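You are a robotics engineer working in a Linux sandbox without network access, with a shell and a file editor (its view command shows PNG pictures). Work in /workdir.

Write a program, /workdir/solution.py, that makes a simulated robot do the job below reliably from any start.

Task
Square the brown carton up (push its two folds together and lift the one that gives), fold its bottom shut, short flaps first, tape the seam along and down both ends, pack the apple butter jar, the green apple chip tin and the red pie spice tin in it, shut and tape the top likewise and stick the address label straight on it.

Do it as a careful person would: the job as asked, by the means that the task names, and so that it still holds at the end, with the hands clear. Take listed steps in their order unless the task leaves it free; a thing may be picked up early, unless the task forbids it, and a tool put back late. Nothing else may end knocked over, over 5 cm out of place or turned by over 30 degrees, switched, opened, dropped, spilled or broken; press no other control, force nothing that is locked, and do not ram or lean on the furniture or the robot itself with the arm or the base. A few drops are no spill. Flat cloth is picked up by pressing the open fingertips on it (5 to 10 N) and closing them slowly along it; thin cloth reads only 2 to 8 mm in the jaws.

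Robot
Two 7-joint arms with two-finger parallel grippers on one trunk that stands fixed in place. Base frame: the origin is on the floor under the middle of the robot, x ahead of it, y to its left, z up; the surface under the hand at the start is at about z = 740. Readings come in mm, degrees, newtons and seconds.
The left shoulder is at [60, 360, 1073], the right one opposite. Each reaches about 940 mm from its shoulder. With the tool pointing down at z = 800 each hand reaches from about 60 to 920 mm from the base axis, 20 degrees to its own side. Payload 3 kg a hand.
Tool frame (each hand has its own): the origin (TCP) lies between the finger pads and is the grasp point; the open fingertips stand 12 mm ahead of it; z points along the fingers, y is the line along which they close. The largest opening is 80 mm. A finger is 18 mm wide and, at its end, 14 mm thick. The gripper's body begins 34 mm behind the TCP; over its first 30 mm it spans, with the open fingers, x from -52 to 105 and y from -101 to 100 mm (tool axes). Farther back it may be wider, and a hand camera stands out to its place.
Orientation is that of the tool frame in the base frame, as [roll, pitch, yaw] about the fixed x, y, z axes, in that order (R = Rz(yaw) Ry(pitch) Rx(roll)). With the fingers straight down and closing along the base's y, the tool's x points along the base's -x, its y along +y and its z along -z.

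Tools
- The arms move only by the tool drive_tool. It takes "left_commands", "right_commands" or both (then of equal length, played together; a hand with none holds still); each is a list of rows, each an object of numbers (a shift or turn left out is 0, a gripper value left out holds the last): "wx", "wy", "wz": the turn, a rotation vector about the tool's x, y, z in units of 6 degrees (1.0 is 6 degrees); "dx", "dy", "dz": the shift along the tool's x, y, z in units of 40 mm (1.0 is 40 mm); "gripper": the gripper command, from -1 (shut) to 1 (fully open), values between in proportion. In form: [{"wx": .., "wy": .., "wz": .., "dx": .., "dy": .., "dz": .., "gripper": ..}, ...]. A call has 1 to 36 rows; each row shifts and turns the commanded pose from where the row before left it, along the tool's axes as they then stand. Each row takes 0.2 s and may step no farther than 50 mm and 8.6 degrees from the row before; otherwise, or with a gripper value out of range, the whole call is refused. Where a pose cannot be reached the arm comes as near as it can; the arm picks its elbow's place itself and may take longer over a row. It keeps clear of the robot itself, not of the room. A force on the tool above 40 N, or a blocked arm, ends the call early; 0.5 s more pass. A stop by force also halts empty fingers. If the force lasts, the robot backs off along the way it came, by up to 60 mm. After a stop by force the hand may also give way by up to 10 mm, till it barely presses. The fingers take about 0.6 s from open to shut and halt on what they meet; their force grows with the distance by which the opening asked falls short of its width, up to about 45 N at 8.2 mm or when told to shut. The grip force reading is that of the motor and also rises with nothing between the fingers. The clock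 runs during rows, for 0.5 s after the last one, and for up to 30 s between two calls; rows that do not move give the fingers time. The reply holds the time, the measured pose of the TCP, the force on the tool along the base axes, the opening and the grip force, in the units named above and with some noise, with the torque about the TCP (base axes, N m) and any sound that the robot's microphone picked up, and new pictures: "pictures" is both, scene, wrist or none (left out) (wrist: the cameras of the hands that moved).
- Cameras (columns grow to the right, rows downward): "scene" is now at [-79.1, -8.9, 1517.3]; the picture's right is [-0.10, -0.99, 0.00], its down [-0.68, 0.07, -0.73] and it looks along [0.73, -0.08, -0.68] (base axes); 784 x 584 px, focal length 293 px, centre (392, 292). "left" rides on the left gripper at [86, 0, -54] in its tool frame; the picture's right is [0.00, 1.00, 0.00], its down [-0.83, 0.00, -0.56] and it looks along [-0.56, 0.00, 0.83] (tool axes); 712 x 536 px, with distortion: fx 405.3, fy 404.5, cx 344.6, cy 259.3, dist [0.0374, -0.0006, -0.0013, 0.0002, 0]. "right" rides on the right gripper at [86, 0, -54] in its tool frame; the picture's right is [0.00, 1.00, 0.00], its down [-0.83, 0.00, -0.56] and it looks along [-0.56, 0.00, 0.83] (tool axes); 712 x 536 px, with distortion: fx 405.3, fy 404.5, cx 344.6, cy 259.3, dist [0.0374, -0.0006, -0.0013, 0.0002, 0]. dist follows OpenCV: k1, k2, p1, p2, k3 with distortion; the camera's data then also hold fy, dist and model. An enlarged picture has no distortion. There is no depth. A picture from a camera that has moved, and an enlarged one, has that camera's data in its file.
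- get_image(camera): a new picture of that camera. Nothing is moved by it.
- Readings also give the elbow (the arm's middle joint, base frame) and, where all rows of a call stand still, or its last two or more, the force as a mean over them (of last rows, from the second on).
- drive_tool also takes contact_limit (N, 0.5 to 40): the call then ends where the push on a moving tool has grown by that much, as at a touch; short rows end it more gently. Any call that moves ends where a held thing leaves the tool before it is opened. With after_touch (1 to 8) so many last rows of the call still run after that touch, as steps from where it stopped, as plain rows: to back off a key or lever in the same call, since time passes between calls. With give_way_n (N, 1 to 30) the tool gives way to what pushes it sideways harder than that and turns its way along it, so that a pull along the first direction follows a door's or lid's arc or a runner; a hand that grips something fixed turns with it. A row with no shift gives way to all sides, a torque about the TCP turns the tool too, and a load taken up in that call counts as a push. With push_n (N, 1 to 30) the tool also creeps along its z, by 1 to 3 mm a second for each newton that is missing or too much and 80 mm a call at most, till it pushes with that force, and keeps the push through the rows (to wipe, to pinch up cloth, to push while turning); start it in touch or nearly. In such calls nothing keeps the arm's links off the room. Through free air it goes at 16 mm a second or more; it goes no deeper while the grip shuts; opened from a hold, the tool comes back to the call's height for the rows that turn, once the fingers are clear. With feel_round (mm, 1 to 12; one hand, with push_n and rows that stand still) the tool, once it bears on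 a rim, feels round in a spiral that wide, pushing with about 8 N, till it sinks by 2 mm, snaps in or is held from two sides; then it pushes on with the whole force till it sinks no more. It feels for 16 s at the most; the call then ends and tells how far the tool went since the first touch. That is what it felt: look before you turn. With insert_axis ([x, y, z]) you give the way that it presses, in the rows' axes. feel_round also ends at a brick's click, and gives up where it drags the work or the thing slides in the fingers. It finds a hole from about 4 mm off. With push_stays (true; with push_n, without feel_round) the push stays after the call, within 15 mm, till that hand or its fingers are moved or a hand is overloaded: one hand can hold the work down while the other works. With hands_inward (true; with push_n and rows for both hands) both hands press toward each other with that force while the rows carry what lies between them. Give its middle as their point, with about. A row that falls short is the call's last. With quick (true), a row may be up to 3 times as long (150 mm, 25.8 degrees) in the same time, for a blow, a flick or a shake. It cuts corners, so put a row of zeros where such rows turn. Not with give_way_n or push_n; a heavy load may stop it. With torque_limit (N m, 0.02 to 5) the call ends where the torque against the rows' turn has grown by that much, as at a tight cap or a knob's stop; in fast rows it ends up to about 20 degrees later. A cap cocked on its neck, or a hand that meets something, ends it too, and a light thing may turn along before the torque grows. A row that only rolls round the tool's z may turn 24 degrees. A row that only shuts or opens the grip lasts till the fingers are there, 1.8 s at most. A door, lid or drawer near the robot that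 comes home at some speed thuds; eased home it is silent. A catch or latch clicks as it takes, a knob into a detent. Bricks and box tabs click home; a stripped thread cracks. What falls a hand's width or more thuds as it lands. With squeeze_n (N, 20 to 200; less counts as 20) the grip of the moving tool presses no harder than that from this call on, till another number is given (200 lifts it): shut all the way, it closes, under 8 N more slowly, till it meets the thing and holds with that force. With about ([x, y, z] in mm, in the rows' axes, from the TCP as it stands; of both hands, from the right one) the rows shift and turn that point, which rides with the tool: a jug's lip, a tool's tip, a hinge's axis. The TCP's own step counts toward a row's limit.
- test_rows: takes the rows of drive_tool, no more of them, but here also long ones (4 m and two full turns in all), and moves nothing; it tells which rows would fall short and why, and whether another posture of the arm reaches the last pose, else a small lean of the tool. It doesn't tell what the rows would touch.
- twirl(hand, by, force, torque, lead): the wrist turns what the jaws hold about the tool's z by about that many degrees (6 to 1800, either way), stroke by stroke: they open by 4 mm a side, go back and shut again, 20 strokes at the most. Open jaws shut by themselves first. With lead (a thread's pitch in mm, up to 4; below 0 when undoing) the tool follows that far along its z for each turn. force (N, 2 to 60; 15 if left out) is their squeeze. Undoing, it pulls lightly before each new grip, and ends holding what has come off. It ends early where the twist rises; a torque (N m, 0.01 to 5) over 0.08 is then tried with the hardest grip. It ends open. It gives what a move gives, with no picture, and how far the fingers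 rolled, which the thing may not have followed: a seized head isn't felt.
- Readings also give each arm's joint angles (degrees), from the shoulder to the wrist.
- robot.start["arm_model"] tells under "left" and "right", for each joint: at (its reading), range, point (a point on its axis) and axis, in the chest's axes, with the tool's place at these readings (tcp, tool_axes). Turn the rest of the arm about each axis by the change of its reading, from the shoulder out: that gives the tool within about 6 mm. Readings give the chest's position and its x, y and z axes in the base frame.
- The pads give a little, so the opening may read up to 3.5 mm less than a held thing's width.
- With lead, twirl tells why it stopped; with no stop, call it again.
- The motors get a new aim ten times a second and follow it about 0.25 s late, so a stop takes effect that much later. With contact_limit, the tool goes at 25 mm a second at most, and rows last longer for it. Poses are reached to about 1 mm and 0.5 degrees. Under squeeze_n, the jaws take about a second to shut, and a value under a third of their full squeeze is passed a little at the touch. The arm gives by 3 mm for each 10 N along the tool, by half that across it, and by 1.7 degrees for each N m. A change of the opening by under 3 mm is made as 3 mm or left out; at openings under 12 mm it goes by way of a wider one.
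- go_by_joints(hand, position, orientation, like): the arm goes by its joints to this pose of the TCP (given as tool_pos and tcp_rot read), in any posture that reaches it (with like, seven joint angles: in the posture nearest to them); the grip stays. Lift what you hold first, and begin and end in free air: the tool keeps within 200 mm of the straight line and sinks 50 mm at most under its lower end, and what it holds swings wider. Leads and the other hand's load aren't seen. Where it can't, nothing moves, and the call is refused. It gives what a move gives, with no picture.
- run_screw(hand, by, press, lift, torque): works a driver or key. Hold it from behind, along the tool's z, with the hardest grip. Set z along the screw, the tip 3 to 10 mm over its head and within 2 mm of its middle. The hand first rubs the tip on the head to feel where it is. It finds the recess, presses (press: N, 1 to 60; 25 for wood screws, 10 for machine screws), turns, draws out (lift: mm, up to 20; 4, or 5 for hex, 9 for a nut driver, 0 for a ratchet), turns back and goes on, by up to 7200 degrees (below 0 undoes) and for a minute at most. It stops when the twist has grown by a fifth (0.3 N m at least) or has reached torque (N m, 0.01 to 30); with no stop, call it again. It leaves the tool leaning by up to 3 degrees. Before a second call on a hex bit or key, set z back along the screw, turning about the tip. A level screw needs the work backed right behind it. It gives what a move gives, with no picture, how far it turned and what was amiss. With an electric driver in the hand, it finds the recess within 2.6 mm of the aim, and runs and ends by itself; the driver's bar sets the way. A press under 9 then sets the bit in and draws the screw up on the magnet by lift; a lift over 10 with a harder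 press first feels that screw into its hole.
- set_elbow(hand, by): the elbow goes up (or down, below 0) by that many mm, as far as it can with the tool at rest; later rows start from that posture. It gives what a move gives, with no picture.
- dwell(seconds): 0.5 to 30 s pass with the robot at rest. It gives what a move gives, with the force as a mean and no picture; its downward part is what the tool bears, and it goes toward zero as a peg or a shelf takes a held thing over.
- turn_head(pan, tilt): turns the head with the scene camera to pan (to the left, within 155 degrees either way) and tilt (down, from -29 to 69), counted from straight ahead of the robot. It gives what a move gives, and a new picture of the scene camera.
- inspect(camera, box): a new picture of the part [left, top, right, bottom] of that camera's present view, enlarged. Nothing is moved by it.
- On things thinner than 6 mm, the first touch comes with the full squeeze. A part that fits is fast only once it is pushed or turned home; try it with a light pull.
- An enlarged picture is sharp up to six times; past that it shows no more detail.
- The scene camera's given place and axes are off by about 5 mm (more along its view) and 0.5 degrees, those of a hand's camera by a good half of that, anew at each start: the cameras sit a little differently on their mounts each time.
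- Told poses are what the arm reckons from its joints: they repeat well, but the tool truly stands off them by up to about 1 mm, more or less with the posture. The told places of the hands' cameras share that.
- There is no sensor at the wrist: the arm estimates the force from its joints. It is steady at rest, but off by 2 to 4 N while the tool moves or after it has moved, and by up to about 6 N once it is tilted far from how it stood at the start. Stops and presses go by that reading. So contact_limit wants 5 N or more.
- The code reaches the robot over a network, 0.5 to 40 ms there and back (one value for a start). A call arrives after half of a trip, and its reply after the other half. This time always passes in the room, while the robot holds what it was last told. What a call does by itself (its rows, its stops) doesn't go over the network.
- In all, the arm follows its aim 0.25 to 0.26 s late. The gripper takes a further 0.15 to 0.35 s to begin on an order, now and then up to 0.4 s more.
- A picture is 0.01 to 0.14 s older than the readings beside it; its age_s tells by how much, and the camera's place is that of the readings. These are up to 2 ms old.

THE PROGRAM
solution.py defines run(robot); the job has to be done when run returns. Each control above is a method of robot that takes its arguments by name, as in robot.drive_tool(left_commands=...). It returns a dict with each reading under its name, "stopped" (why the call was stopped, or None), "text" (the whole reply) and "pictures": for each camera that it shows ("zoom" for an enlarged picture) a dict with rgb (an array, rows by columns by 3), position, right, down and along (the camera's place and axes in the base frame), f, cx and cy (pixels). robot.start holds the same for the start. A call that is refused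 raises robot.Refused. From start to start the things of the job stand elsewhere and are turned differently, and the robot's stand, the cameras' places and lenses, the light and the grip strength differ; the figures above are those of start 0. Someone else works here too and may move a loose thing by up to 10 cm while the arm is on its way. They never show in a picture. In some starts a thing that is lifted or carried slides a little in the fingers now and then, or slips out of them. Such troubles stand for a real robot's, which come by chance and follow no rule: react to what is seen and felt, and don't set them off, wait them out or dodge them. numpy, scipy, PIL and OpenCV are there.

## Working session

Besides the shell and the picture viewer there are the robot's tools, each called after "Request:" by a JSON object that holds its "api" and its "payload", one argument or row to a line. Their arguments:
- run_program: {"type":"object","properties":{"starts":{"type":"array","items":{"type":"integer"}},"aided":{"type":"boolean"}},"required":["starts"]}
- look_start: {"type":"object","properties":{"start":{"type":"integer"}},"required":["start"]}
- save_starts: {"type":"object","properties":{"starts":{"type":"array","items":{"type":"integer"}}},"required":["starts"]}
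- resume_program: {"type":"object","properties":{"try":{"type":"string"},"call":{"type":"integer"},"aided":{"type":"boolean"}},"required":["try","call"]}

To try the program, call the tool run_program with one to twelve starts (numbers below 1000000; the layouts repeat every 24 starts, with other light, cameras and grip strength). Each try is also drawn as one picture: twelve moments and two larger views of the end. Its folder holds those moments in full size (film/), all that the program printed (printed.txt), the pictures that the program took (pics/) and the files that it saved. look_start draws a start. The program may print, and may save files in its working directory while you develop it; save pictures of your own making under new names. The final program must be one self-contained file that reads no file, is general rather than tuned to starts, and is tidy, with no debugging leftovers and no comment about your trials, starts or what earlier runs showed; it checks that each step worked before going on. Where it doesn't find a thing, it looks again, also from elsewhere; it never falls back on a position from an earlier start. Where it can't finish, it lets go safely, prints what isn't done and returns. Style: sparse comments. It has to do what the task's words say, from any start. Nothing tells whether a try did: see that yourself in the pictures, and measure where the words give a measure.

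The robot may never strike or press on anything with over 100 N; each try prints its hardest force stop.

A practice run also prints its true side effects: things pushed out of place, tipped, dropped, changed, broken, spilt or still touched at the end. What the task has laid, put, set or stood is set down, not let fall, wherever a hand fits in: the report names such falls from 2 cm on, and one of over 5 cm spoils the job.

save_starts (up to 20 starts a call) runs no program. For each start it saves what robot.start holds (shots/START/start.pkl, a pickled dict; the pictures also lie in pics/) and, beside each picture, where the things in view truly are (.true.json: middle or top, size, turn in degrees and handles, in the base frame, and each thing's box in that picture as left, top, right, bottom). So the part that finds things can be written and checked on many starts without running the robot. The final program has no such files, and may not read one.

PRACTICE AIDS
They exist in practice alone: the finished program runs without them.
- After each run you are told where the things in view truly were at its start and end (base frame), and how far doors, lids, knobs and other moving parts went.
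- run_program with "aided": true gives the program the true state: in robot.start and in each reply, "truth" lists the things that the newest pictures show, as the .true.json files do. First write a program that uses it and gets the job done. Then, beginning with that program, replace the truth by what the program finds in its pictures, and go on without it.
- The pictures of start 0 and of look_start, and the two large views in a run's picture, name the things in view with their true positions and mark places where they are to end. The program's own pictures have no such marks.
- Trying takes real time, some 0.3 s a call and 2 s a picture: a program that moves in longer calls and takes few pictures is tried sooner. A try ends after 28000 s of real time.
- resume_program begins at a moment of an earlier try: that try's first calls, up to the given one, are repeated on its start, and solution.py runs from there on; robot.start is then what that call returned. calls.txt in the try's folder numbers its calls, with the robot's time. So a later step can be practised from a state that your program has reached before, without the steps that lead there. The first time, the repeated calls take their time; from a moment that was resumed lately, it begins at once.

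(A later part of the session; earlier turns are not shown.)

View /workdir/v/m0.png

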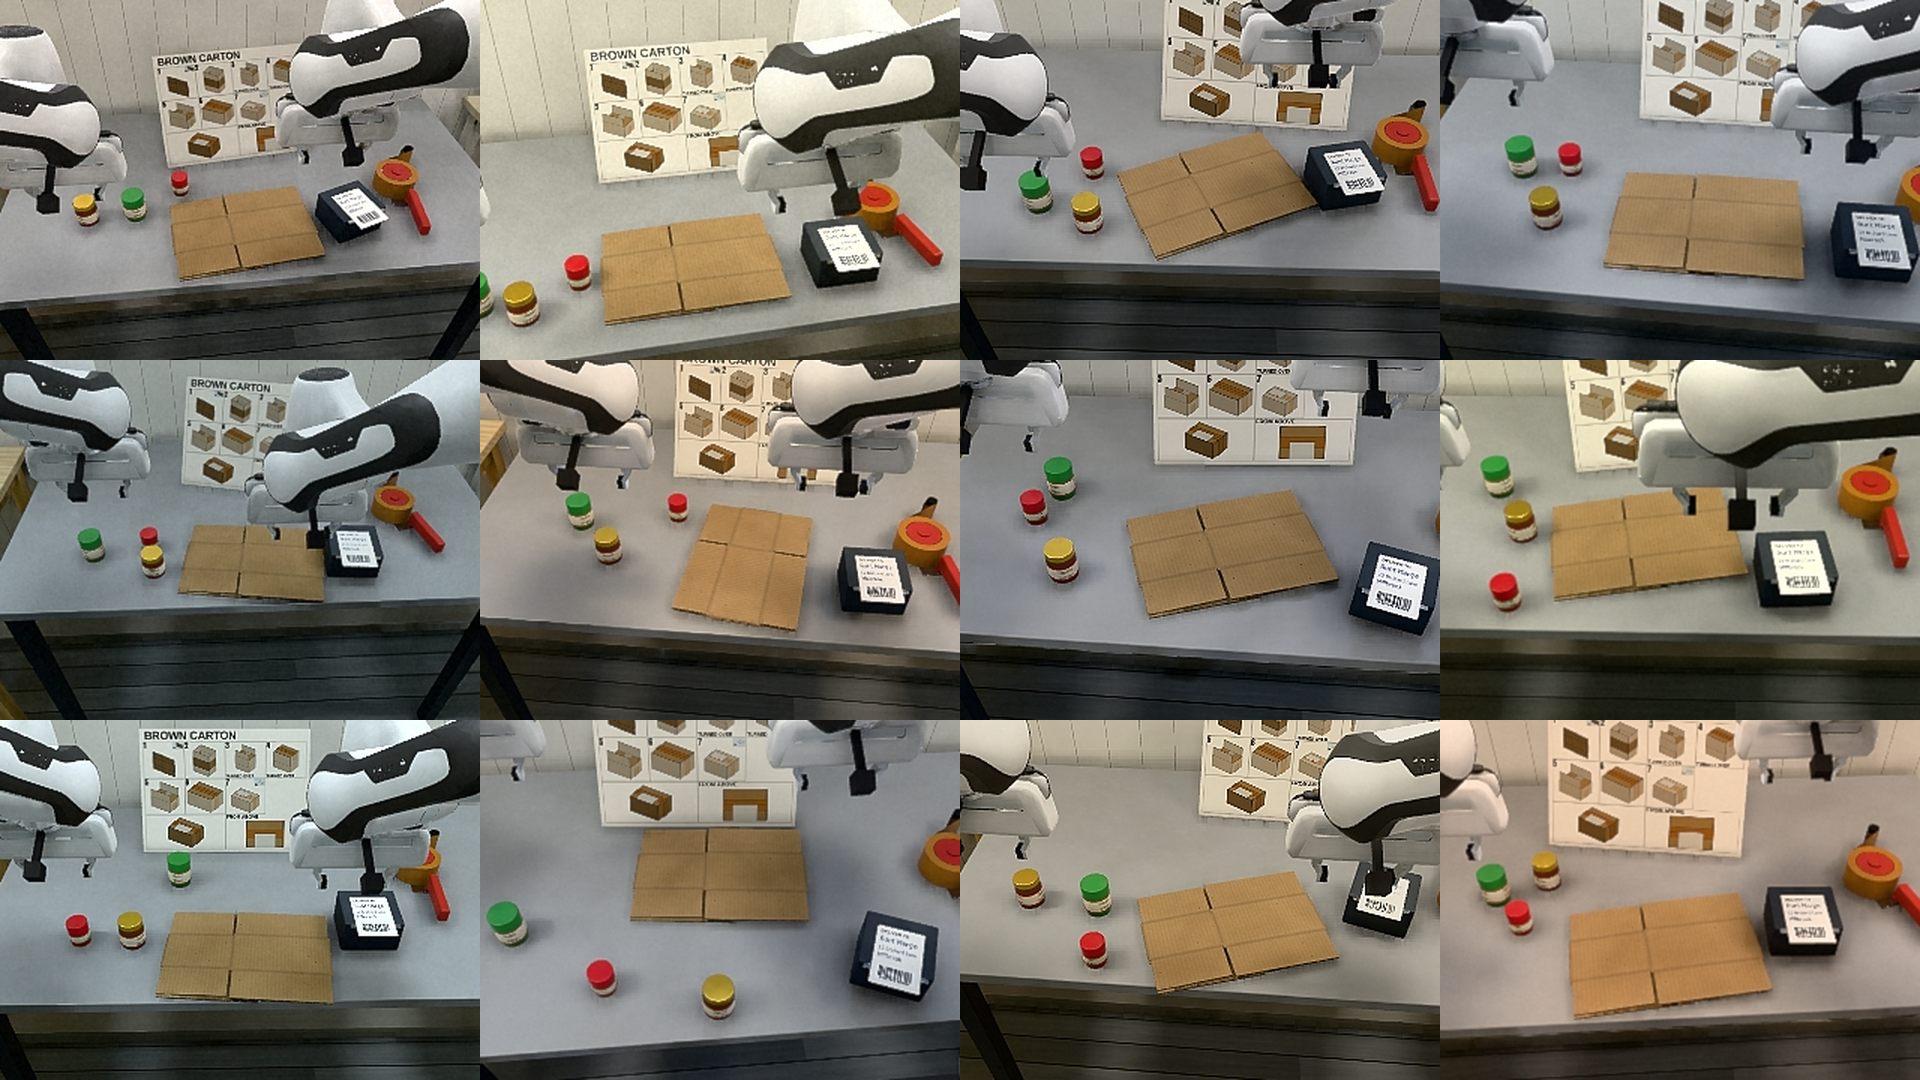

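View /workdir/v/m1.png

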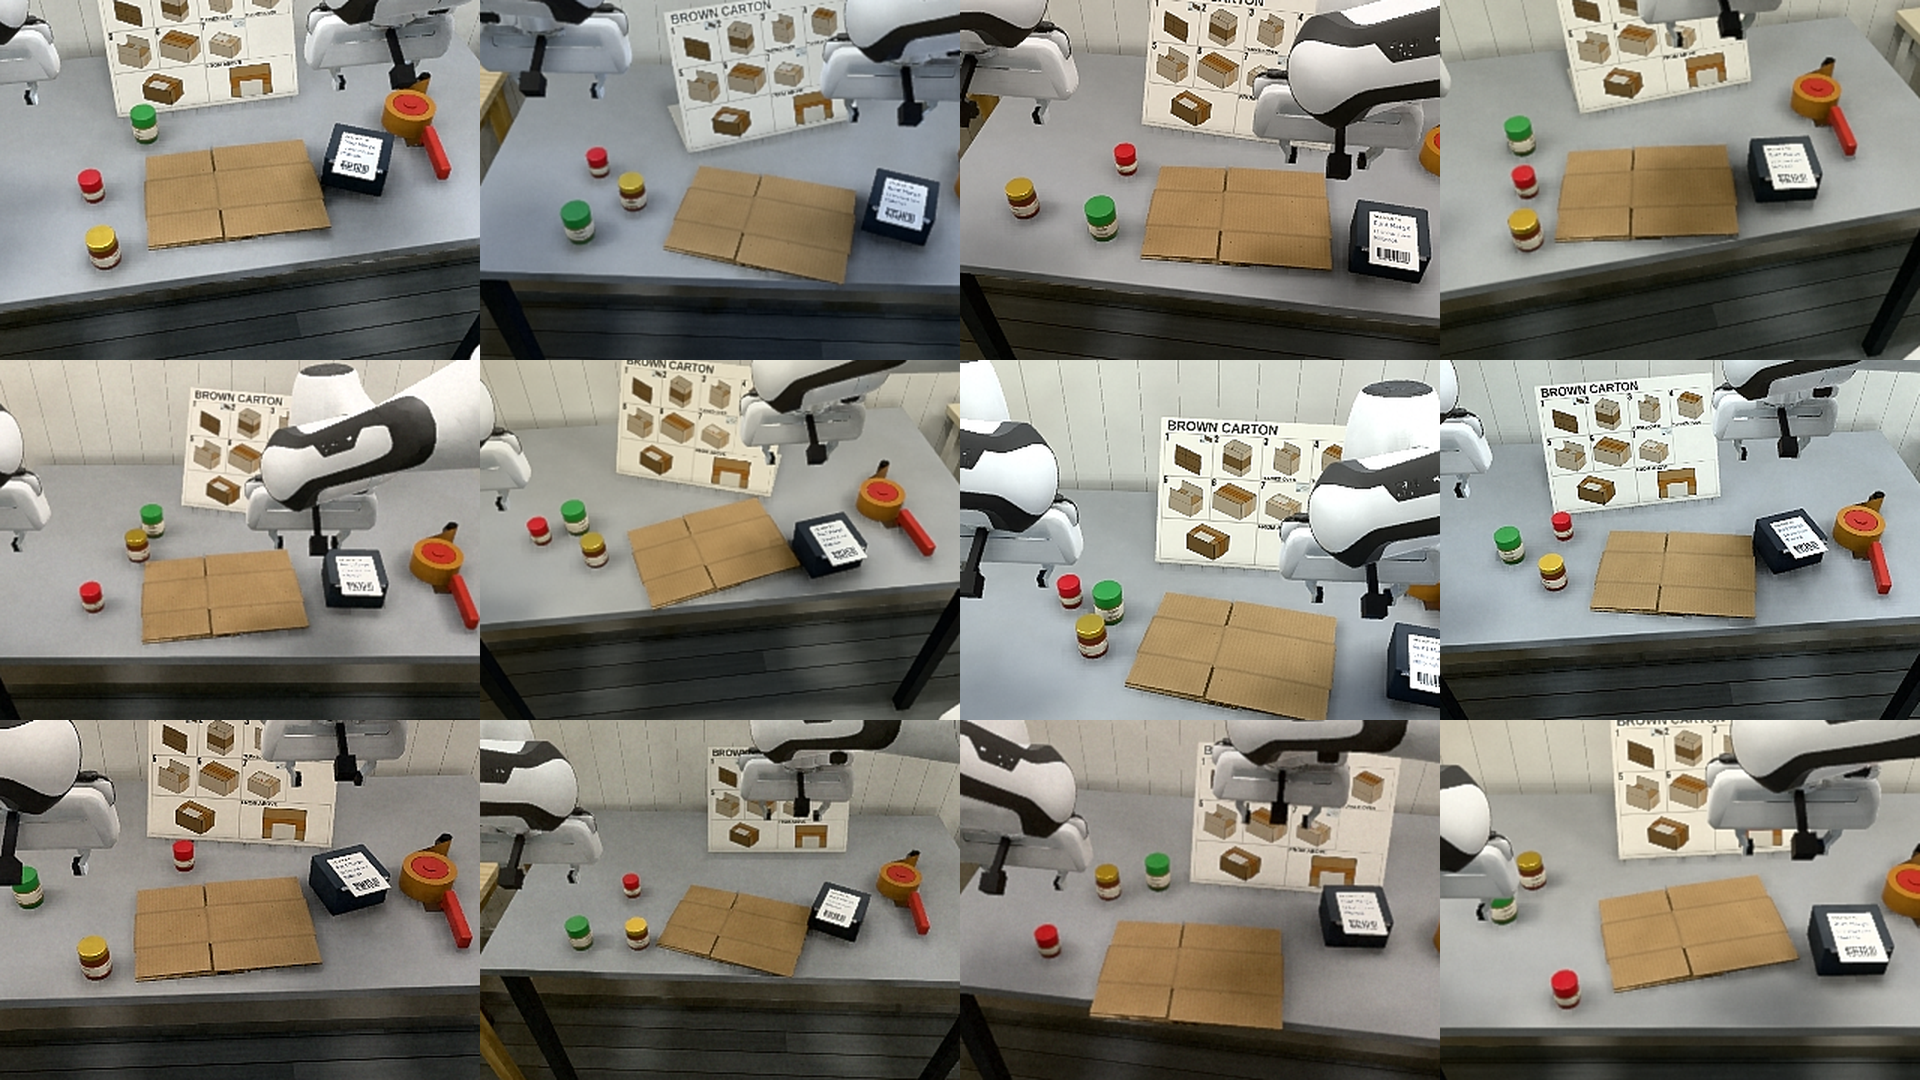

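```bash
cd /workdir; cat > solution.py <<'EOF'
import numpy as np
from PIL import Image
def proj(p,P):
    d=np.array(P)-p['position']
    z=d@p['along']
    return p['cx']+p['f']*(d@p['right'])/z, p['cy']+p['f']*(d@p['down'])/z
def run(robot):
    print([t for t in robot.start.get('truth',[])])
    r=robot.drive_tool(left_commands=[dict(dy=1,dz=-.5)]*7,right_commands=[dict(dy=-1,dz=-.5)]*7,pictures='both')
    print(r['text'])
    print(r.keys())
    p=r['pictures']['scene']
    for i,(P,s) in enumerate([((993,-105,873),70),((698,-269,777),35),((740,-450,769),60),((658,0,742),70)]):
        u,v=proj(p,P)
        z=robot.inspect(camera='scene',box=[u-s,v-s*.75,u+s,v+s*.75])
        print(z['text'])
        print({k:(v if k!='rgb' else v.shape) for k,v in z['pictures']['zoom'].items()})
EOF
```

```text
(no output)
```

Request:
{"api": "run_program", "payload": {
  "starts": [2],
  "aided": true
}}

```text
start 2: the program ran to its end; ended at 2 s after 5 calls; force stops 0; side effects: none; picture: runs/003_start2/film.png
truly, at the start (base frame, mm): brown carton middle [658.0, 51.0, 742.0], turned -65.0 degrees; apple butter jar middle [588.0, 221.0, 773.0], turned -140.0 degrees; brown carton inside top [618.0, 32.0, 813.0], turned -65.0 degrees; green apple chip tin middle [638.0, 328.0, 775.0], turned 119.0 degrees; red pie spice tin middle [732.0, 236.0, 767.0], turned 157.0 degrees; address label middle [673.0, -275.0, 815.0], turned -77.0 degrees; brown carton back bottom flap middle [638.0, -113.0, 751.0], turned to 0.0 degrees (shut 90.0, open 0.0); label feeder middle [698.0, -269.0, 777.0], turned -77.0 degrees; brown carton back wall middle [716.0, -77.0, 751.0], turned to 178.0 degrees (shut 90.0, open 0.0); brown carton front bottom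 flap middle [580.0, 15.0, 742.0], turned to 0.0 degrees (shut 90.0, open 0.0); brown carton left bottom flap middle [571.0, 44.0, 748.0], turned to 0.0 degrees (shut 90.0, open 0.0); brown carton back top flap middle [795.0, -41.0, 751.0], turned to 0.0 degrees (shut 90.0, open 0.0); brown carton left wall middle [646.0, 78.0, 748.0], turned to 2.0 degrees (shut 90.0, open 0.0); brown carton left top flap middle [721.0, 112.0, 748.0], turned to 0.0 degrees (shut 90.0, open 0.0); brown carton front top flap middle [737.0, 87.0, 742.0], turned to 0.0 degrees (shut 90.0, open 0.0); leaflet middle [993.0, -105.0, 873.0], turned -94.0 degrees
truly, at the end (base frame, mm): brown carton middle [658.0, 51.0, 742.0], turned -65.0 degrees; apple butter jar middle [588.0, 221.0, 773.0], turned -140.0 degrees; brown carton inside top [618.0, 32.0, 813.0], turned -65.0 degrees; green apple chip tin middle [638.0, 328.0, 775.0], turned 119.0 degrees; red pie spice tin middle [732.0, 236.0, 767.0], turned 157.0 degrees; address label middle [673.0, -275.0, 815.0], turned -77.0 degrees; label feeder middle [698.0, -269.0, 777.0], turned -77.0 degrees
truly, parts that move: brown carton back bottom flap turns from 90 (shut) to 0 (open) degrees: 0 at the start, 0 to 0 on the way, 0 at the end; brown carton back wall turns from 90 (shut) to 0 (open) degrees: 178 at the start, 178 to 178 on the way, 178 at the end; brown carton front bottom flap turns from 90 (shut) to 0 (open) degrees: 0 at the start, 0 to 0 on the way, 0 at the end; brown carton left bottom flap turns from 90 (shut) to 0 (open) degrees: 0 at the start, 0 to 0 on the way, 0 at the end; brown carton back top flap turns from 90 (shut) to 0 (open) degrees: 0 at the start, 0 to 0 on the way, 0 at the end; brown carton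 left wall turns from 90 (shut) to 0 (open) degrees: 2 at the start, 2 to 2 on the way, 2 at the end; brown carton left top flap turns from 90 (shut) to 0 (open) degrees: 0 at the start, 0 to 0 on the way, 0 at the end; brown carton front top flap turns from 90 (shut) to 0 (open) degrees: 0 at the start, 0 to 0 on the way, 0 at the end
eft_tcp_rot: [-179.8, 0.0, 179.9]
left_force: [0.5, -1.0, 0.0]
left_torque: [-0.04, -0.09, 0.03]
left_opening: 80.0
left_grasp_force: 0.0
left_joint angles: [-8.3, -20.2, -16.1, 128.8, -5.6, 70.9, -21.6]
left_elbow: [21.9, 378.0, 1397.0]
right_tool_pos: [621.9, -424.2, 1190.4]
right_tcp_rot: [179.9, 0.1, 180.0]
right_force: [-1.6, 1.2, 0.4]
right_torque: [-0.05, -0.13, 0.06]
right_opening: 80.0
right_grasp_force: 0.1
right_joint angles: [2.0, 0.4, -8.6, 100.4, 0.2, 79.1, -6.7]
right_elbow: [144.0, -369.0, 1388.0]
left joints allow a turn about the tool's z of: [230.0, -150.0]
right joints allow a turn about the tool's z of: [120.0, -200.0]
chest position: [0.0, 0.2, 1073.0]
chest axes: [[1.0, 0.0, -0.0001], [0.0, 1.0, -0.0001], [0.0001, 0.0001, 1.0]]
head pan, tilt: [1.7, 45.6]
dict_keys(['stopped', 'text', 'time_s', 'left_tool_pos', 'left_tcp_rot', 'left_force', 'left_torque', 'left_opening', 'left_grasp_force', 'left_joint angles', 'left_elbow', 'right_tool_pos', 'right_tcp_rot', 'right_force', 'right_torque', 'right_opening', 'right_grasp_force', 'right_joint angles', 'right_elbow', "left joints allow a turn about the tool's z of", "right joints allow a turn about the tool's z of", 'chest position', 'chest axes', 'head pan, tilt', 'truth', 'pictures'])
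5.56 times; it has an f, cx and cy of its own
{'position': array([ -79.8,    2.5, 1512.7]), 'right': array([ 0.0299, -0.9996,  0.    ]), 'down': array([-0.7146, -0.0214, -0.6992]), 'along': array([ 0.6989,  0.0209, -0.7149]), 'f': 2024.4, 'cx': 157.3, 'cy': 824.8, 'age_s': 0.095, 'rgb': (584, 784, 3)}
11.12 times; it has an f, cx and cy of its own
{'position': array([ -79.9,    2.4, 1512.7]), 'right': array([ 2.990e-02, -9.996e-01, -1.000e-04]), 'down': array([-0.7146, -0.0213, -0.6992]), 'along': array([ 0.6989,  0.0209, -0.7149]), 'f': 4048.8, 'cx': -729.3, 'cy': 427.2, 'age_s': 0.078, 'rgb': (584, 784, 3)}
6.49 times; it has an f, cx and cy of its own
{'position': array([ -80. ,    2.5, 1512.7]), 'right': array([ 0.0299, -0.9996,  0.    ]), 'down': array([-0.7145, -0.0213, -0.6993]), 'along': array([ 0.699 ,  0.0209, -0.7148]), 'f': 2361.8, 'cx': -636.5, 'cy': 412.7, 'age_s': 0.104, 'rgb': (584, 784, 3)}
5.56 times; it has an f, cx and cy of its own
{'position': array([ -80. ,    2.6, 1512.7]), 'right': array([ 0.0299, -0.9996,  0.    ]), 'down': array([-0.7145, -0.0214, -0.6993]), 'along': array([ 0.699 ,  0.0209, -0.7148]), 'f': 2024.4, 'cx': 345.3, 'cy': 269.8, 'age_s': 0.098, 'rgb': (584, 784, 3)}
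```

```bash
cd /workdir; ls -R runs/003_start2; cat runs/003_start2/calls.txt; cat runs/003_start2/printed.txt | head -c 6000
```

```text
runs/003_start2:
calls.txt
film
film.png
pics
printed.txt
solution.py

runs/003_start2/film:
00_0s.png
01_0s.png
02_0s.png
03_2s.png
04_2s.png
05_2s.png
06_2s.png
07_2s.png
08_2s.png
09_2s.png
10_2s.png
11_2s.png

runs/003_start2/pics:
000_left.json
000_left.png
000_right.json
000_right.png
000_scene.json
000_scene.png
001_left.json
001_left.png
001_right.json
001_right.png
001_scene.json
001_scene.png
002_zoom.json
002_zoom.png
003_zoom.json
003_zoom.png
004_zoom.json
004_zoom.png
005_zoom.json
005_zoom.png
1 2.0 s drive_tool
2 2.1 s inspect
3 2.1 s inspect
4 2.2 s inspect
5 2.2 s inspect
[{'name': 'brown carton', 'centre': [658.0, 51.0, 742.0], 'size': [200.0, 101.0, 4.0], 'yaw': -65.0, 'tilt': 0, 'foot_top_z': [740.0, 743.0]}, {'name': 'apple butter jar', 'centre': [588.0, 221.0, 773.0], 'size': [52.0, 52.0, 66.0], 'yaw': -140.0, 'tilt': 0, 'foot_top_z': [740.0, 806.0]}, {'name': 'brown carton inside', 'top': [618.0, 32.0, 813.0], 'size': [188.0, 128.0], 'yaw': -65.0}, {'name': 'green apple chip tin', 'centre': [638.0, 328.0, 775.0], 'size': [54.0, 54.0, 70.0], 'yaw': 119.0, 'tilt': 0, 'foot_top_z': [740.0, 810.0]}, {'name': 'red pie spice tin', 'centre': [732.0, 236.0, 767.0], 'size': [44.0, 44.0, 55.0], 'yaw': 157.0, 'tilt': 0, 'foot_top_z': [740.0, 795.0]}, {'name': 'address label', 'centre': [673.0, -275.0, 815.0], 'size': [76.0, 114.0, 0.0], 'yaw': -77.0, 'tilt': 0, 'foot_top_z': [814.0, 816.0]}, {'name': 'brown carton back bottom flap', 'centre': [638.0, -113.0, 751.0], 'handles': [[627.0, -153.0, 751.0]], 'moves': 'turns', 'axis': [0.42, -0.91, 0.0], 'pivot': [670.0, -98.0, 751.0], 'now': 0.0, 'shut_open': [90.0, 0.0]}, {'name':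 'label feeder', 'centre': [698.0, -269.0, 777.0], 'size': [120.0, 118.0, 75.0], 'yaw': -77.0, 'tilt': 0, 'foot_top_z': [740.0, 815.0]}, {'name': 'brown carton back wall', 'centre': [716.0, -77.0, 751.0], 'moves': 'turns', 'axis': [-0.91, -0.42, 0.0], 'pivot': [758.0, -167.0, 749.0], 'now': 178.0, 'shut_open': [90.0, 0.0]}, {'name': 'brown carton front bottom flap', 'centre': [580.0, 15.0, 742.0], 'handles': [[541.0, 33.0, 742.0]], 'moves': 'turns', 'axis': [-0.42, 0.91, 0.0], 'pivot': [612.0, 30.0, 742.0], 'now': 0.0, 'shut_open': [90.0, 0.0]}, {'name': 'brown carton left bottom flap', 'centre': [571.0, 44.0, 748.0], 'handles': [[555.0, 12.0, 749.0]], 'moves': 'turns', 'axis': [0.42, -0.91, 0.03], 'pivot': [603.0, 59.0, 748.0], 'now': 0.0, 'shut_open': [90.0, 0.0]}, {'name': 'brown carton back top flap', 'centre': [795.0, -41.0, 751.0], 'handles': [[820.0, -29.0, 751.0]], 'moves': 'turns', 'axis': [-0.42, 0.91, 0.0], 'pivot': [762.0, -55.0, 751.0], 'now': 0.0, 'shut_open': [90.0, 0.0]}, {'name': 'brown carton left wall', 'centre': [646.0, 78.0, 748.0], 'moves': 'turns', 'axis': [-0.91, -0.42, 0.0], 'pivot': [675.0, 14.0, 749.0], 'now': 2.0, 'shut_open': [90.0, 0.0]}, {'name': 'brown carton left top flap', 'centre': [721.0, 112.0, 748.0], 'handles': [[745.0, 124.0, 748.0]], 'moves': 'turns', 'axis': [-0.42, 0.91, -0.03], 'pivot': [688.0, 97.0, 748.0], 'now': 0.0, 'shut_open': [90.0, 0.0]}, {'name': 'brown carton front top flap', 'centre': [737.0, 87.0, 742.0], 'handles': [[761.0, 98.0, 742.0]], 'moves': 'turns', 'axis': [0.42, -0.91, 0.0], 'pivot': [704.0, 72.0, 742.0], 'now': 0.0, 'shut_open': [90.0, 0.0]}, {'name': 'leaflet', 'centre': [993.0, -105.0, 873.0], 'size': [420.0, 193.0, 265.0], 'yaw': -94.0, 'tilt': 0, 'foot_top_z': [740.0, 1005.0]}]
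time_s: 2.0
left_tool_pos: [463.7, 560.2, 1140.9]
left_tcp_rot: [-179.8, 0.0, 179.9]
left_force: [0.5, -1.0, 0.0]
left_torque: [-0.04, -0.09, 0.03]
left_opening: 80.0
left_grasp_force: 0.0
left_joint angles: [-8.3, -20.2, -16.1, 128.8, -5.6, 70.9, -21.6]
left_elbow: [21.9, 378.0, 1397.0]
right_tool_pos: [621.9, -424.2, 1190.4]
right_tcp_rot: [179.9, 0.1, 180.0]
right_force: [-1.6, 1.2, 0.4]
right_torque: [-0.05, -0.13, 0.06]
right_opening: 80.0
right_grasp_force: 0.1
right_joint angles: [2.0, 0.4, -8.6, 100.4, 0.2, 79.1, -6.7]
right_elbow: [144.0, -369.0, 1388.0]
left joints allow a turn about the tool's z of: [230.0, -150.0]
right joints allow a turn about the tool's z of: [120.0, -200.0]
chest position: [0.0, 0.2, 1073.0]
chest axes: [[1.0, 0.0, -0.0001], [0.0, 1.0, -0.0001], [0.0001, 0.0001, 1.0]]
head pan, tilt: [1.7, 45.6]
dict_keys(['stopped', 'text', 'time_s', 'left_tool_pos', 'left_tcp_rot', 'left_force', 'left_torque', 'left_opening', 'left_grasp_force', 'left_joint angles', 'left_elbow', 'right_tool_pos', 'right_tcp_rot', 'right_force', 'right_torque', 'right_opening', 'right_grasp_force', 'right_joint angles', 'right_elbow', "left joints allow a turn about the tool's z of", "right joints allow a turn about the tool's z of", 'chest position', 'chest axes', 'head pan, tilt', 'truth', 'pictures'])
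5.56 times; it has an f, cx and cy of its own
{'position': array([ -79.8,    2.5, 1512.7]), 'right': array([ 0.0299, -0.9996,  0.    ]), 'down': array([-0.7146, -0.0214, -0.6992]), 'along': array([ 0.6989,  0.0209, -0.7149]), 'f': 2024.4, 'cx': 157.3, 'cy': 824.8, 'age_s': 0.095, 'rgb': (584, 784, 3)}
11.12 times; it has an f, cx and cy of its own
{'position': array([ -79.9,    2.4, 1512.7]), 'right': array([ 2.990e-02, -9.996e-01, -1.000e-04]), 'down': array([-0.7146, -0.0213, -0.6992]), 'along': array([ 0.6989,  0.0209, -0.7149]), 'f': 4048.8, 'cx': -729.3, 'cy': 427.2, 'age_s': 0.078, 'rgb': (584, 784, 3)}
6.49 times; it has an f, cx and cy of its own
{'position': array([ -80. ,    2.5, 1512.7]), 'right': array([ 0.0299, -0.9996,  0.    ]), 'down': array([-0.7145, -0.0213, -0.6993]), 'along': array([ 0.699 ,  0.0209, -0.7148]), 'f': 2361.8, 'cx': -636.5, 'cy': 412.7, 'age_s': 0.104, 'rgb': (584, 784, 3)}
5.56 times; it has an f, cx and cy of its own
{'position': array([ -80. ,    2.6, 1512.7]), 'right': array([ 0.0299, -0.9996,  0.    ]), 'down': array([-0.7145, -0.0214, -0.6993]), 'along': array([ 0.699 ,  0.0209, -0.7148]), 'f': 2024.4, 'cx': 345.3, 'cy': 269.8, 'age_s': 0.098, 'rgb': (584, 784, 3)}
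```

View /workdir/runs/003_start2/film.png

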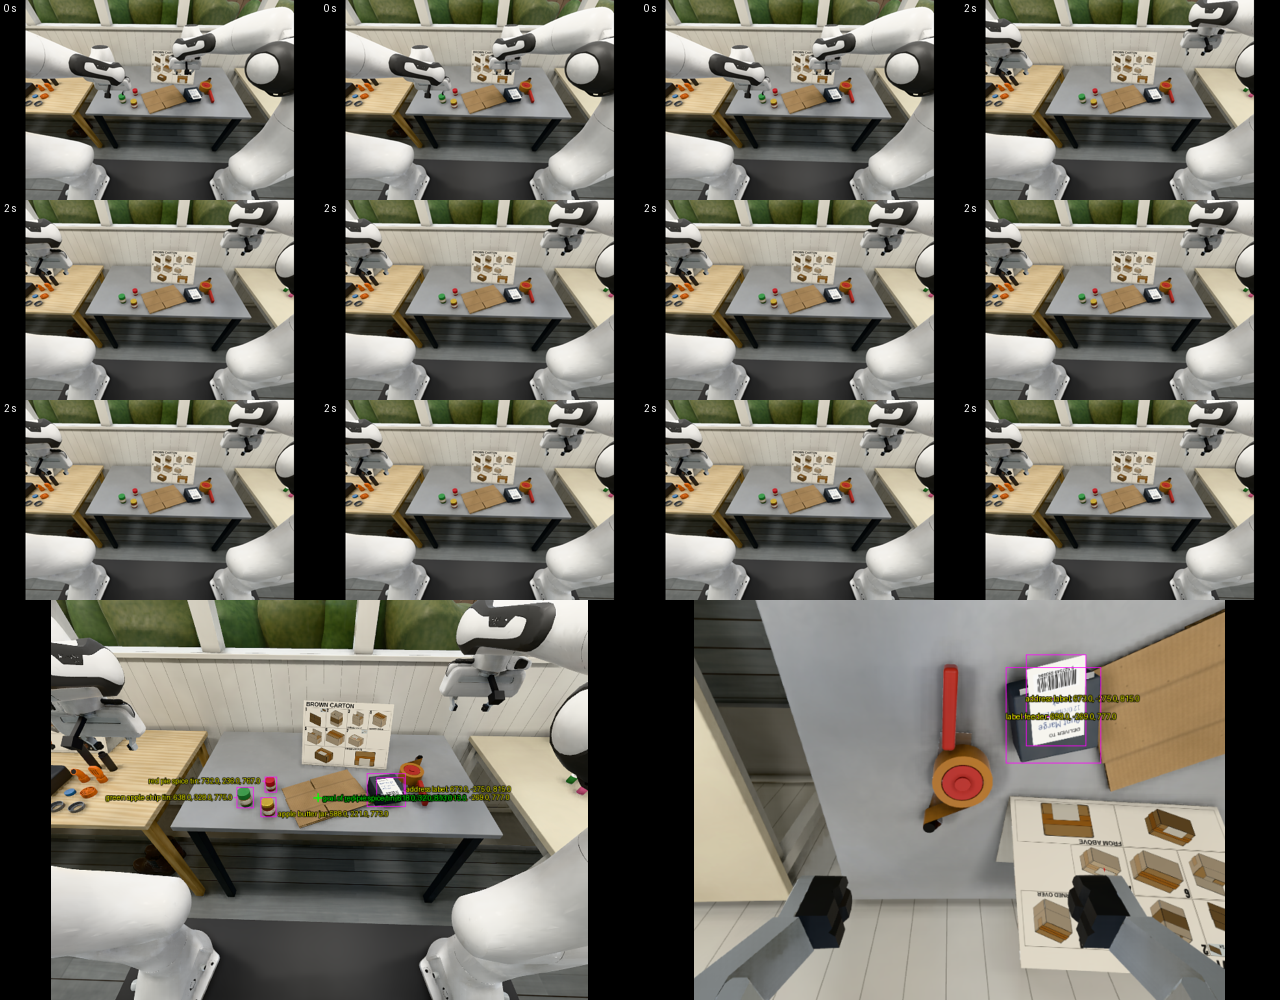

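View /workdir/runs/003_start2/pics/002_zoom.png

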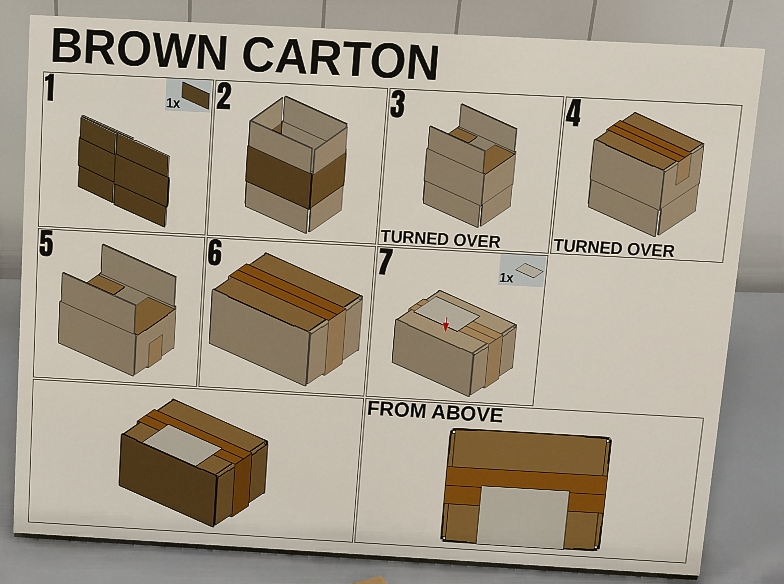

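View /workdir/runs/003_start2/pics/003_zoom.png

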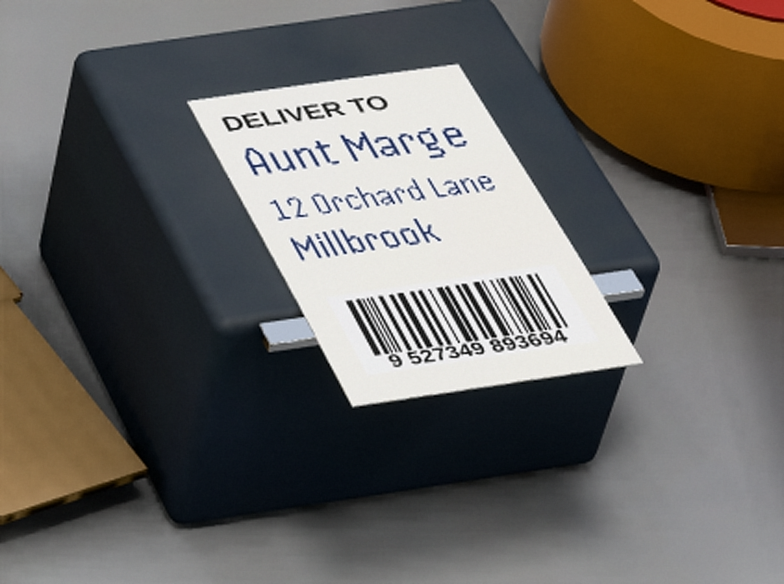

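View /workdir/runs/003_start2/pics/004_zoom.png

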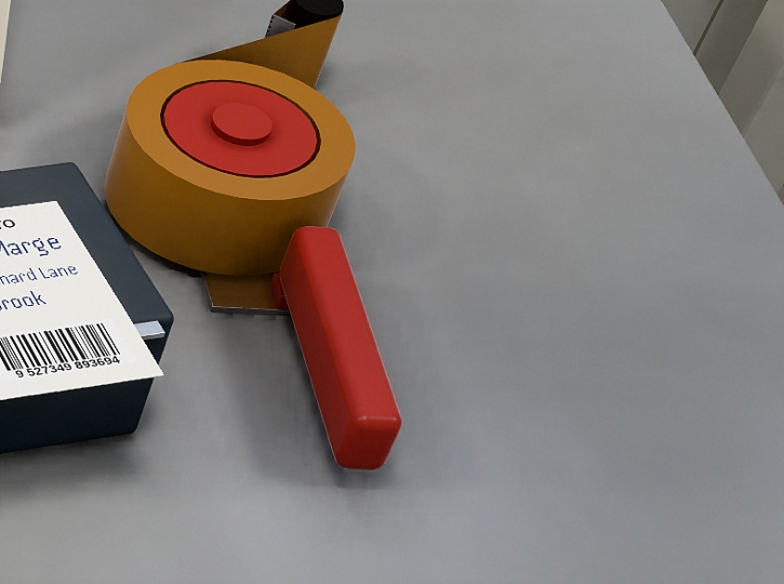

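View /workdir/runs/003_start2/pics/005_zoom.png

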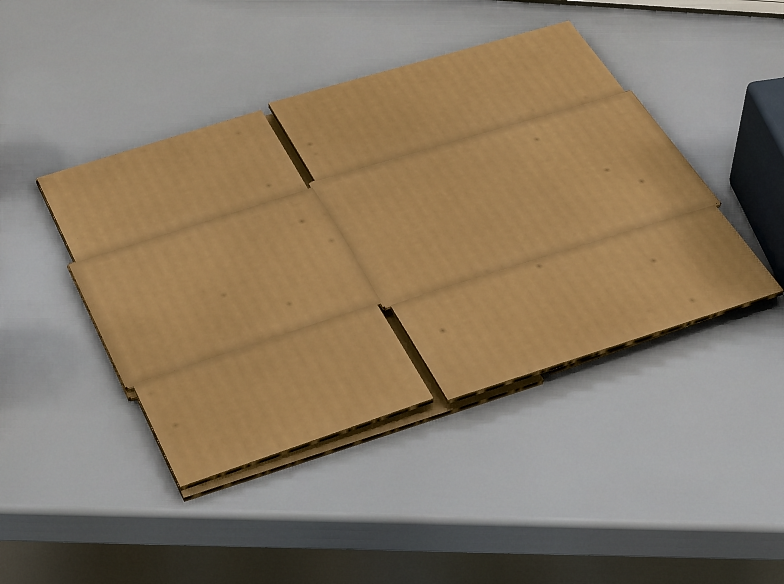

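```bash
mkdir -p /workdir/dev; cd /workdir/dev; cat > base.py <<'EOF'
import math
import numpy as np
import cv2
from scipy.spatial.transform import Rotation as Rot

X, Y, Z = np.eye(3)
HANDS = ('left', 'right')


def V(*a):
    return np.array(a, float)


def unit(v):
    v = np.asarray(v, float)
    return v / np.linalg.norm(v)


def rot(axis, deg):
    return Rot.from_rotvec(unit(axis) * math.radians(deg)).as_matrix()


def pose(p=(0, 0, 0), R=None):
    T = np.eye(4)
    T[:3, 3] = p
    if R is not None:
        T[:3, :3] = R
    return T


def inv(T):
    return pose(-T[:3, :3].T @ T[:3, 3], T[:3, :3].T)


def at(T, p):
    return np.asarray(p, float) @ T[:3, :3].T + T[:3, 3]


def shifted(T, d):
    return pose(T[:3, 3] + d, T[:3, :3])


def turned(T, point, axis, deg):
    R = rot(axis, deg)
    return pose(point + R @ (T[:3, 3] - point), R @ T[:3, :3])


def aim(z, x):
    """Tool axes with the fingers along z and the camera side as near to x as can be."""
    z = unit(z)
    x = unit(x - np.dot(x, z) * z)
    return np.column_stack([x, np.cross(z, x), z])


def gap(A, B):
    return (np.linalg.norm(A[:3, 3] - B[:3, 3]),
            math.degrees(Rot.from_matrix(A[:3, :3].T @ B[:3, :3]).magnitude()))


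def between(A, B, t):
    w = Rot.from_matrix(A[:3, :3].T @ B[:3, :3]).as_rotvec()
    return pose(A[:3, 3] + t * (B[:3, 3] - A[:3, 3]), A[:3, :3] @ Rot.from_rotvec(w * t).as_matrix())


def jaw(mm):
    return float(np.clip(mm / 40 - 1, -1, 1))


class Arms:
    def __init__(self, robot):
        self.robot = robot
        self.last = robot.start
        self.aimed = {h: self.pose(h) for h in HANDS}

    def pose(self, h):
        return pose(self.last[h + '_tool_pos'], Rot.from_euler('xyz', self.last[h + '_tcp_rot'], degrees=True).as_matrix())

    def force(self, h):
        return V(*self.last[h + '_force'])

    def opening(self, h):
        return self.last[h + '_opening']

    def joints(self, h):
        return V(*self.last[h + '_joint angles'])

    def call(self, name, **kw):
        self.last = getattr(self.robot, name)(**kw)
        return self.last

    def move(self, left=None, right=None, step=40, turn=8, grip=None, wait=0, **kw):
        """Takes one or both hands through lists of poses, together."""
        ways = {h: [w] if isinstance(w, np.ndarray) else list(w) for h, w in zip(HANDS, (left, right)) if w is not None}
        grip = grip or {}
        for h in grip:
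            ways.setdefault(h, [])
        legs = max(len(w) for w in ways.values())
        now = {h: self.pose(h) for h in ways}
        rows = {h: [] for h in ways}
        for i in range(legs):
            goal = {h: w[i] if i < len(w) else now[h] for h, w in ways.items()}
            n = max(max(d / step, a / turn) for d, a in (gap(now[h], goal[h]) for h in ways))
            n = max(1, math.ceil(n - 1e-6))
            for h in ways:
                prev = now[h]
                for k in range(1, n + 1):
                    nxt = between(now[h], goal[h], k / n)
                    D = inv(prev) @ nxt
                    w = Rot.from_matrix(D[:3, :3]).as_rotvec(degrees=True) / 6
                    rows[h].append(dict(zip(('dx', 'dy', 'dz', 'wx', 'wy', 'wz'), map(float, [*D[:3, 3] / 40, *w]))))
                    prev = nxt
                now[h] = goal[h]
        for h in ways:
            rows[h] += [{'dx': 0.0} for _ in range(max(wait, 0 if legs else 1))]
            if h in grip:
                rows[h][0]['gripper'] = jaw(grip[h])
        total = len(next(iter(rows.values())))
        for i in range(0, total, 36):
            r = self.call('drive_tool', **{h + '_commands': rows[h][i:i + 36] for h in ways}, **kw)
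            if r['stopped']:
                break
        return r

    def go(self, h, way, grip=None, **kw):
        return self.move(**{h: way}, grip=None if grip is None else {h: grip}, **kw)
EOF
cat > dbg.py <<'EOF'

np.set_printoptions(precision=1, suppress=True, linewidth=200)
def st(A, tag='', hands=HANDS):
    r = A.last
    s = f"[{r['time_s']:.1f}] {tag}"
    for h in hands:
        s += f" | {h[0]} p{r[h+'_tool_pos']} r{r[h+'_tcp_rot']} F{r[h+'_force']} o{r[h+'_opening']} g{r[h+'_grasp_force']}"
    if r['stopped']: s += f" STOP {r['stopped']}"
    extra = [l for l in r['text'].split('\n') if not l.startswith(('time_s','left_','right_','left joints','right joints','chest','head'))]
    print(s, *extra)
def truth(r):
    return {t['name']: t for t in r.get('truth', [])}
def look_pose(campos, target, up):
    """tool pose whose camera sits at campos and looks at target; up = picture up"""
    a = unit(target - campos); d = -unit(up - np.dot(up, a) * a); r = np.cross(d, a)
    C = np.column_stack([r, d, a])
    Ct = np.column_stack([[0, 1, 0], unit([-.828, 0, -.561]), unit([-.561, 0, .828])])
    R = C @ Ct.T
    return pose(campos - R @ V(86, 0, -54), R)
def save(name, img):
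    cv2.imwrite(name, np.ascontiguousarray(img[..., ::-1]))
def proj(p, P):
    d = np.array(P, float) - p['position']; z = d @ p['along']
    return p['cx'] + p['f'] * (d @ p['right']) / z, p['cy'] + p['f'] * (d @ p['down']) / z
def zoom(A, P, s, name=None, cam='scene'):
    p = A.scene if cam == 'scene' else A.robot.get_image(camera=cam)['pictures'][cam]
    u, v = proj(p, P)
    z = A.robot.inspect(camera=cam, box=[u - s, v - s * .745, u + s, v + s * .745])
    if name: save(name + '.png', z['pictures']['zoom']['rgb'])
    return z
EOF
cat > mk.sh <<'EOF'
#!/bin/bash
cd /workdir/dev; cat "$@" > ../solution.py; python3 -m py_compile ../solution.py
EOF
chmod +x mk.sh
cat > e1.py <<'EOF'

def run(robot):
    A = Arms(robot)
    A.move(left=shifted(A.pose('left'), V(0, 200, 100)))
    G = V(729, -376, 769)
    views = [(G + V(0, 0, 300), G, -X), (G + V(100, 20, 170), G + V(100, 20, 0), -X),
             (G + V(-100, -200, 200), G + V(30, 0, 0), -Z), (G + V(60, -200, 130), G + V(90, 0, 0), -Z),
             (G + V(60, 220, 170), G + V(60, 0, 0), -Z), (G + V(-220, 60, 180), G, -Z), (G+V(-30,190,200),G+V(-30,0,0),-Z)]
    for i, (c, t, u) in enumerate(views):
        T = look_pose(c, t, u)
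        A.go('right', shifted(A.pose('right'), V(0, 0, max(0, 1000 - A.pose('right')[2, 3]))))
        A.go('right', [pose([*T[:2, 3], 1000], T[:3, :3]), T], pictures='wrist')
        st(A, f'v{i} want {T[:3,3]}', ['right'])
        print(truth(A.last).get('red tape gun'))
        save(f'g{i}.png', A.last['pictures']['right']['rgb'])
EOF
./mk.sh base.py dbg.py e1.py
```

```text
(no output)
```

Request:
{"api": "run_program", "payload": {
  "starts": [3],
  "aided": true
}}

```text
start 3: the program ran to its end; ended at 27 s after 15 calls; force stops 0; side effects: none; picture: runs/004_start3/film.png
truly, at the start (base frame, mm): brown carton middle [680.0, 110.0, 742.0], turned -90.0 degrees; apple butter jar middle [656.0, 328.0, 773.0], turned -22.0 degrees; brown carton inside top [635.0, 110.0, 813.0], turned -90.0 degrees; green apple chip tin middle [789.0, 412.0, 775.0], turned -95.0 degrees; red pie spice tin middle [800.0, 318.0, 767.0], turned -48.0 degrees; address label middle [600.0, -240.0, 815.0], turned -90.0 degrees; label feeder middle [626.0, -240.0, 777.0], turned -90.0 degrees; brown carton right bottom flap middle [598.0, -60.0, 744.0], turned to -0.0 degrees (shut 90.0, open 0.0); brown carton back bottom flap middle [594.0, -30.0, 751.0], turned to 0.0 degrees (shut 90.0, open 0.0); brown carton right wall middle [680.0, -60.0, 744.0], turned to 2.0 degrees (shut 90.0, open 0.0); brown carton back wall middle [680.0, -30.0, 751.0], turned to 178.0 degrees (shut 90.0, open 0.0); brown carton right top flap middle [762.0, -60.0, 744.0], turned to -0.0 degrees (shut 90.0, open 0.0); brown carton back top flap middle [766.0, -30.0, 751.0], turned to 0.0 degrees (shut 90.0, open 0.0); red tape gun middle [729.0, -376.0, 769.0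], turned 10.0 degrees; brown carton front bottom flap middle [594.0, 110.0, 742.0], turned to 0.0 degrees (shut 90.0, open 0.0); brown carton left bottom flap middle [598.0, 140.0, 748.0], turned to 0.0 degrees (shut 90.0, open 0.0)
truly, at the end (base frame, mm): brown carton middle [680.0, 110.0, 742.0], turned -90.0 degrees; apple butter jar middle [656.0, 328.0, 773.0], turned -22.0 degrees; brown carton inside top [635.0, 110.0, 813.0], turned -90.0 degrees; green apple chip tin middle [789.0, 412.0, 775.0], turned -95.0 degrees; red pie spice tin middle [800.0, 318.0, 767.0], turned -48.0 degrees; address label middle [600.0, -240.0, 815.0], turned -90.0 degrees; label feeder middle [626.0, -240.0, 777.0], turned -90.0 degrees; red tape gun middle [729.0, -376.0, 769.0], turned 10.0 degrees; brown carton back wall middle [680.0, -30.0, 751.0], turned to 178.0 degrees (shut 90.0, open 0.0); brown carton back top flap middle [766.0, -30.0, 751.0], turned to 0.0 degrees (shut 90.0, open 0.0); brown carton back bottom flap middle [594.0, -30.0, 751.0], turned to 0.0 degrees (shut 90.0, open 0.0); brown carton front top flap middle [766.0, 110.0, 742.0], turned to 0.0 degrees (shut 90.0, open 0.0); brown carton front bottom flap middle [594.0, 110.0, 742.0], turned to 0.0 degrees (shut 90.0, open 0.0)
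truly, parts that move: brown carton right bottom flap turns from 90 (shut) to 0 (open) degrees: -0 at the start, -0 to -0 on the way, -0 at the end; brown carton back bottom flap turns from 90 (shut) to 0 (open) degrees: 0 at the start, 0 to 0 on the way, 0 at the end; brown carton right wall turns from 90 (shut) to 0 (open) degrees: 2 at the start, 2 to 2 on the way, 2 at the end; brown carton back wall turns from 90 (shut) to 0 (open) degrees: 178 at the start, 178 to 178 on the way, 178 at the end; brown carton right top flap turns from 90 (shut) to 0 (open) degrees: -0 at the start, -0 to -0 on the way, -0 at the end; brown carton back top flap turns from 90 (shut) to 0 (open) degrees: 0 at the start, 0 to 0 on the way, 0 at the end; brown carton front bottom flap turns from 90 (shut) to 0 (open) degrees: 0 at the start, 0 to 0 on the way, 0 at the end; brown carton left bottom flap turns from 90 (shut) to 0 (open) degrees: 0 at the start, 0 to 0 on the way, 0 at the end
[4.7] v0 want [ 769.9 -376.   976.1] | r p[741.4, -339.2, 999.9] r[179.8, -28.5, -179.8] F[0.8, -3.8, 0.7] o80.0 g0.0 right hand out of reach, approached as far as the arm can: row 7 (row 7: the arm is stretched; short by 11.0 mm and 1.0 degrees)
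{'name': 'red tape gun', 'centre': [729.0, -376.0, 769.0], 'size': [307.0, 125.0, 58.0], 'yaw': 10.0, 'tilt': 0, 'foot_top_z': [740.0, 798.0], 'handles': [[640.0, -409.0, 769.0]]}
[6.1] v1 want [ 869.9 -356.   846.1] | r p[741.2, -338.7, 1000.3] r[179.9, -28.5, -179.9] F[0.3, -3.8, 1.3] o80.0 g0.1 right hand out of reach, approached as far as the arm can: row 1 (row 1: the arm is stretched; short by 33.0 mm and 1.0 degrees)
{'name': 'red tape gun', 'centre': [729.0, -376.0, 769.0], 'size': [307.0, 125.0, 58.0], 'yaw': 10.0, 'tilt': 0, 'foot_top_z': [740.0, 798.0], 'handles': [[640.0, -409.0, 769.0]]}
[9.7] v2 want [ 682.1 -494.2  940.6] | r p[681.3, -493.8, 941.8] r[-179.9, 15.6, -123.1] F[1.2, -1.5, 1.9] o80.0 g0.1
{'name': 'red tape gun', 'centre': [729.0, -376.0, 769.0], 'size': [307.0, 125.0, 58.0], 'yaw': 10.0, 'tilt': 0, 'foot_top_z': [740.0, 798.0], 'handles': [[640.0, -409.0, 769.0]]}
[12.6] v3 want [ 803.9 -476.8  883.2] | r p[804.2, -476.3, 884.8] r[180.0, 23.4, -98.3] F[0.5, -2.3, 1.9] o80.0 g0.0
{'name': 'red tape gun', 'centre': [729.0, -376.0, 769.0], 'size': [307.0, 125.0, 58.0], 'yaw': 10.0, 'tilt': 0, 'foot_top_z': [740.0, 798.0], 'handles': [[640.0, -409.0, 769.0]]}
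[19.2] v4 want [ 789.  -254.6  914.5] | r p[789.9, -255.0, 915.5] r[179.7, 18.0, 89.7] F[0.4, -1.8, 2.4] o80.0 g0.1
{'name': 'red tape gun', 'centre': [729.0, -376.0, 769.0], 'size': [307.0, 125.0, 58.0], 'yaw': 10.0, 'tilt': 0, 'foot_top_z': [740.0, 798.0], 'handles': [[640.0, -409.0, 769.0]]}
[23.3] v5 want [ 603.8 -341.9  923.5] | r p[604.2, -342.0, 924.6] r[179.8, 17.4, 164.4] F[-0.3, -2.2, 1.2] o80.0 g0.0
{'name': 'red tape gun', 'centre': [729.0, -376.0, 769.0], 'size': [307.0, 125.0, 58.0], 'yaw': 10.0, 'tilt': 0, 'foot_top_z': [740.0, 798.0], 'handles': [[640.0, -409.0, 769.0]]}
[27.1] v6 want [ 699.  -279.7  929.8] | r p[699.1, -279.2, 930.7] r[179.9, 9.4, 90.1] F[2.0, -2.2, 0.6] o80.0 g0.0
{'name': 'red tape gun', 'centre': [729.0, -376.0, 769.0], 'size': [307.0, 125.0, 58.0], 'yaw': 10.0, 'tilt': 0, 'foot_top_z': [740.0, 798.0], 'handles': [[640.0, -409.0, 769.0]]}
```

```bash
cd /workdir; cat > mont.py <<'EOF'
import sys
from PIL import Image, ImageDraw
import os
# usage: mont.py out cols width files...
out,cols,w=sys.argv[1],int(sys.argv[2]),int(sys.argv[3]); fs=sys.argv[4:]
h=int(w*.75); rows=(len(fs)+cols-1)//cols
im=Image.new('RGB',(cols*w,rows*h))
for i,f in enumerate(fs):
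    a=Image.open(f).convert('RGB'); s=min(w/a.width,h/a.height); a=a.resize((int(a.width*s),int(a.height*s)),Image.LANCZOS)
    ImageDraw.Draw(a).text((3,3),os.path.basename(f)[:-4],fill=(255,255,0))
    im.paste(a,((i%cols)*w,(i//cols)*h))
im.save(out)
EOF
ls runs/004_start3; python3 mont.py v/a.png 3 660 runs/004_start3/g[023456].png
```

```text
calls.txt
film
film.png
g0.png
g1.png
g2.png
g3.png
g4.png
g5.png
g6.png
pics
printed.txt
solution.py
```

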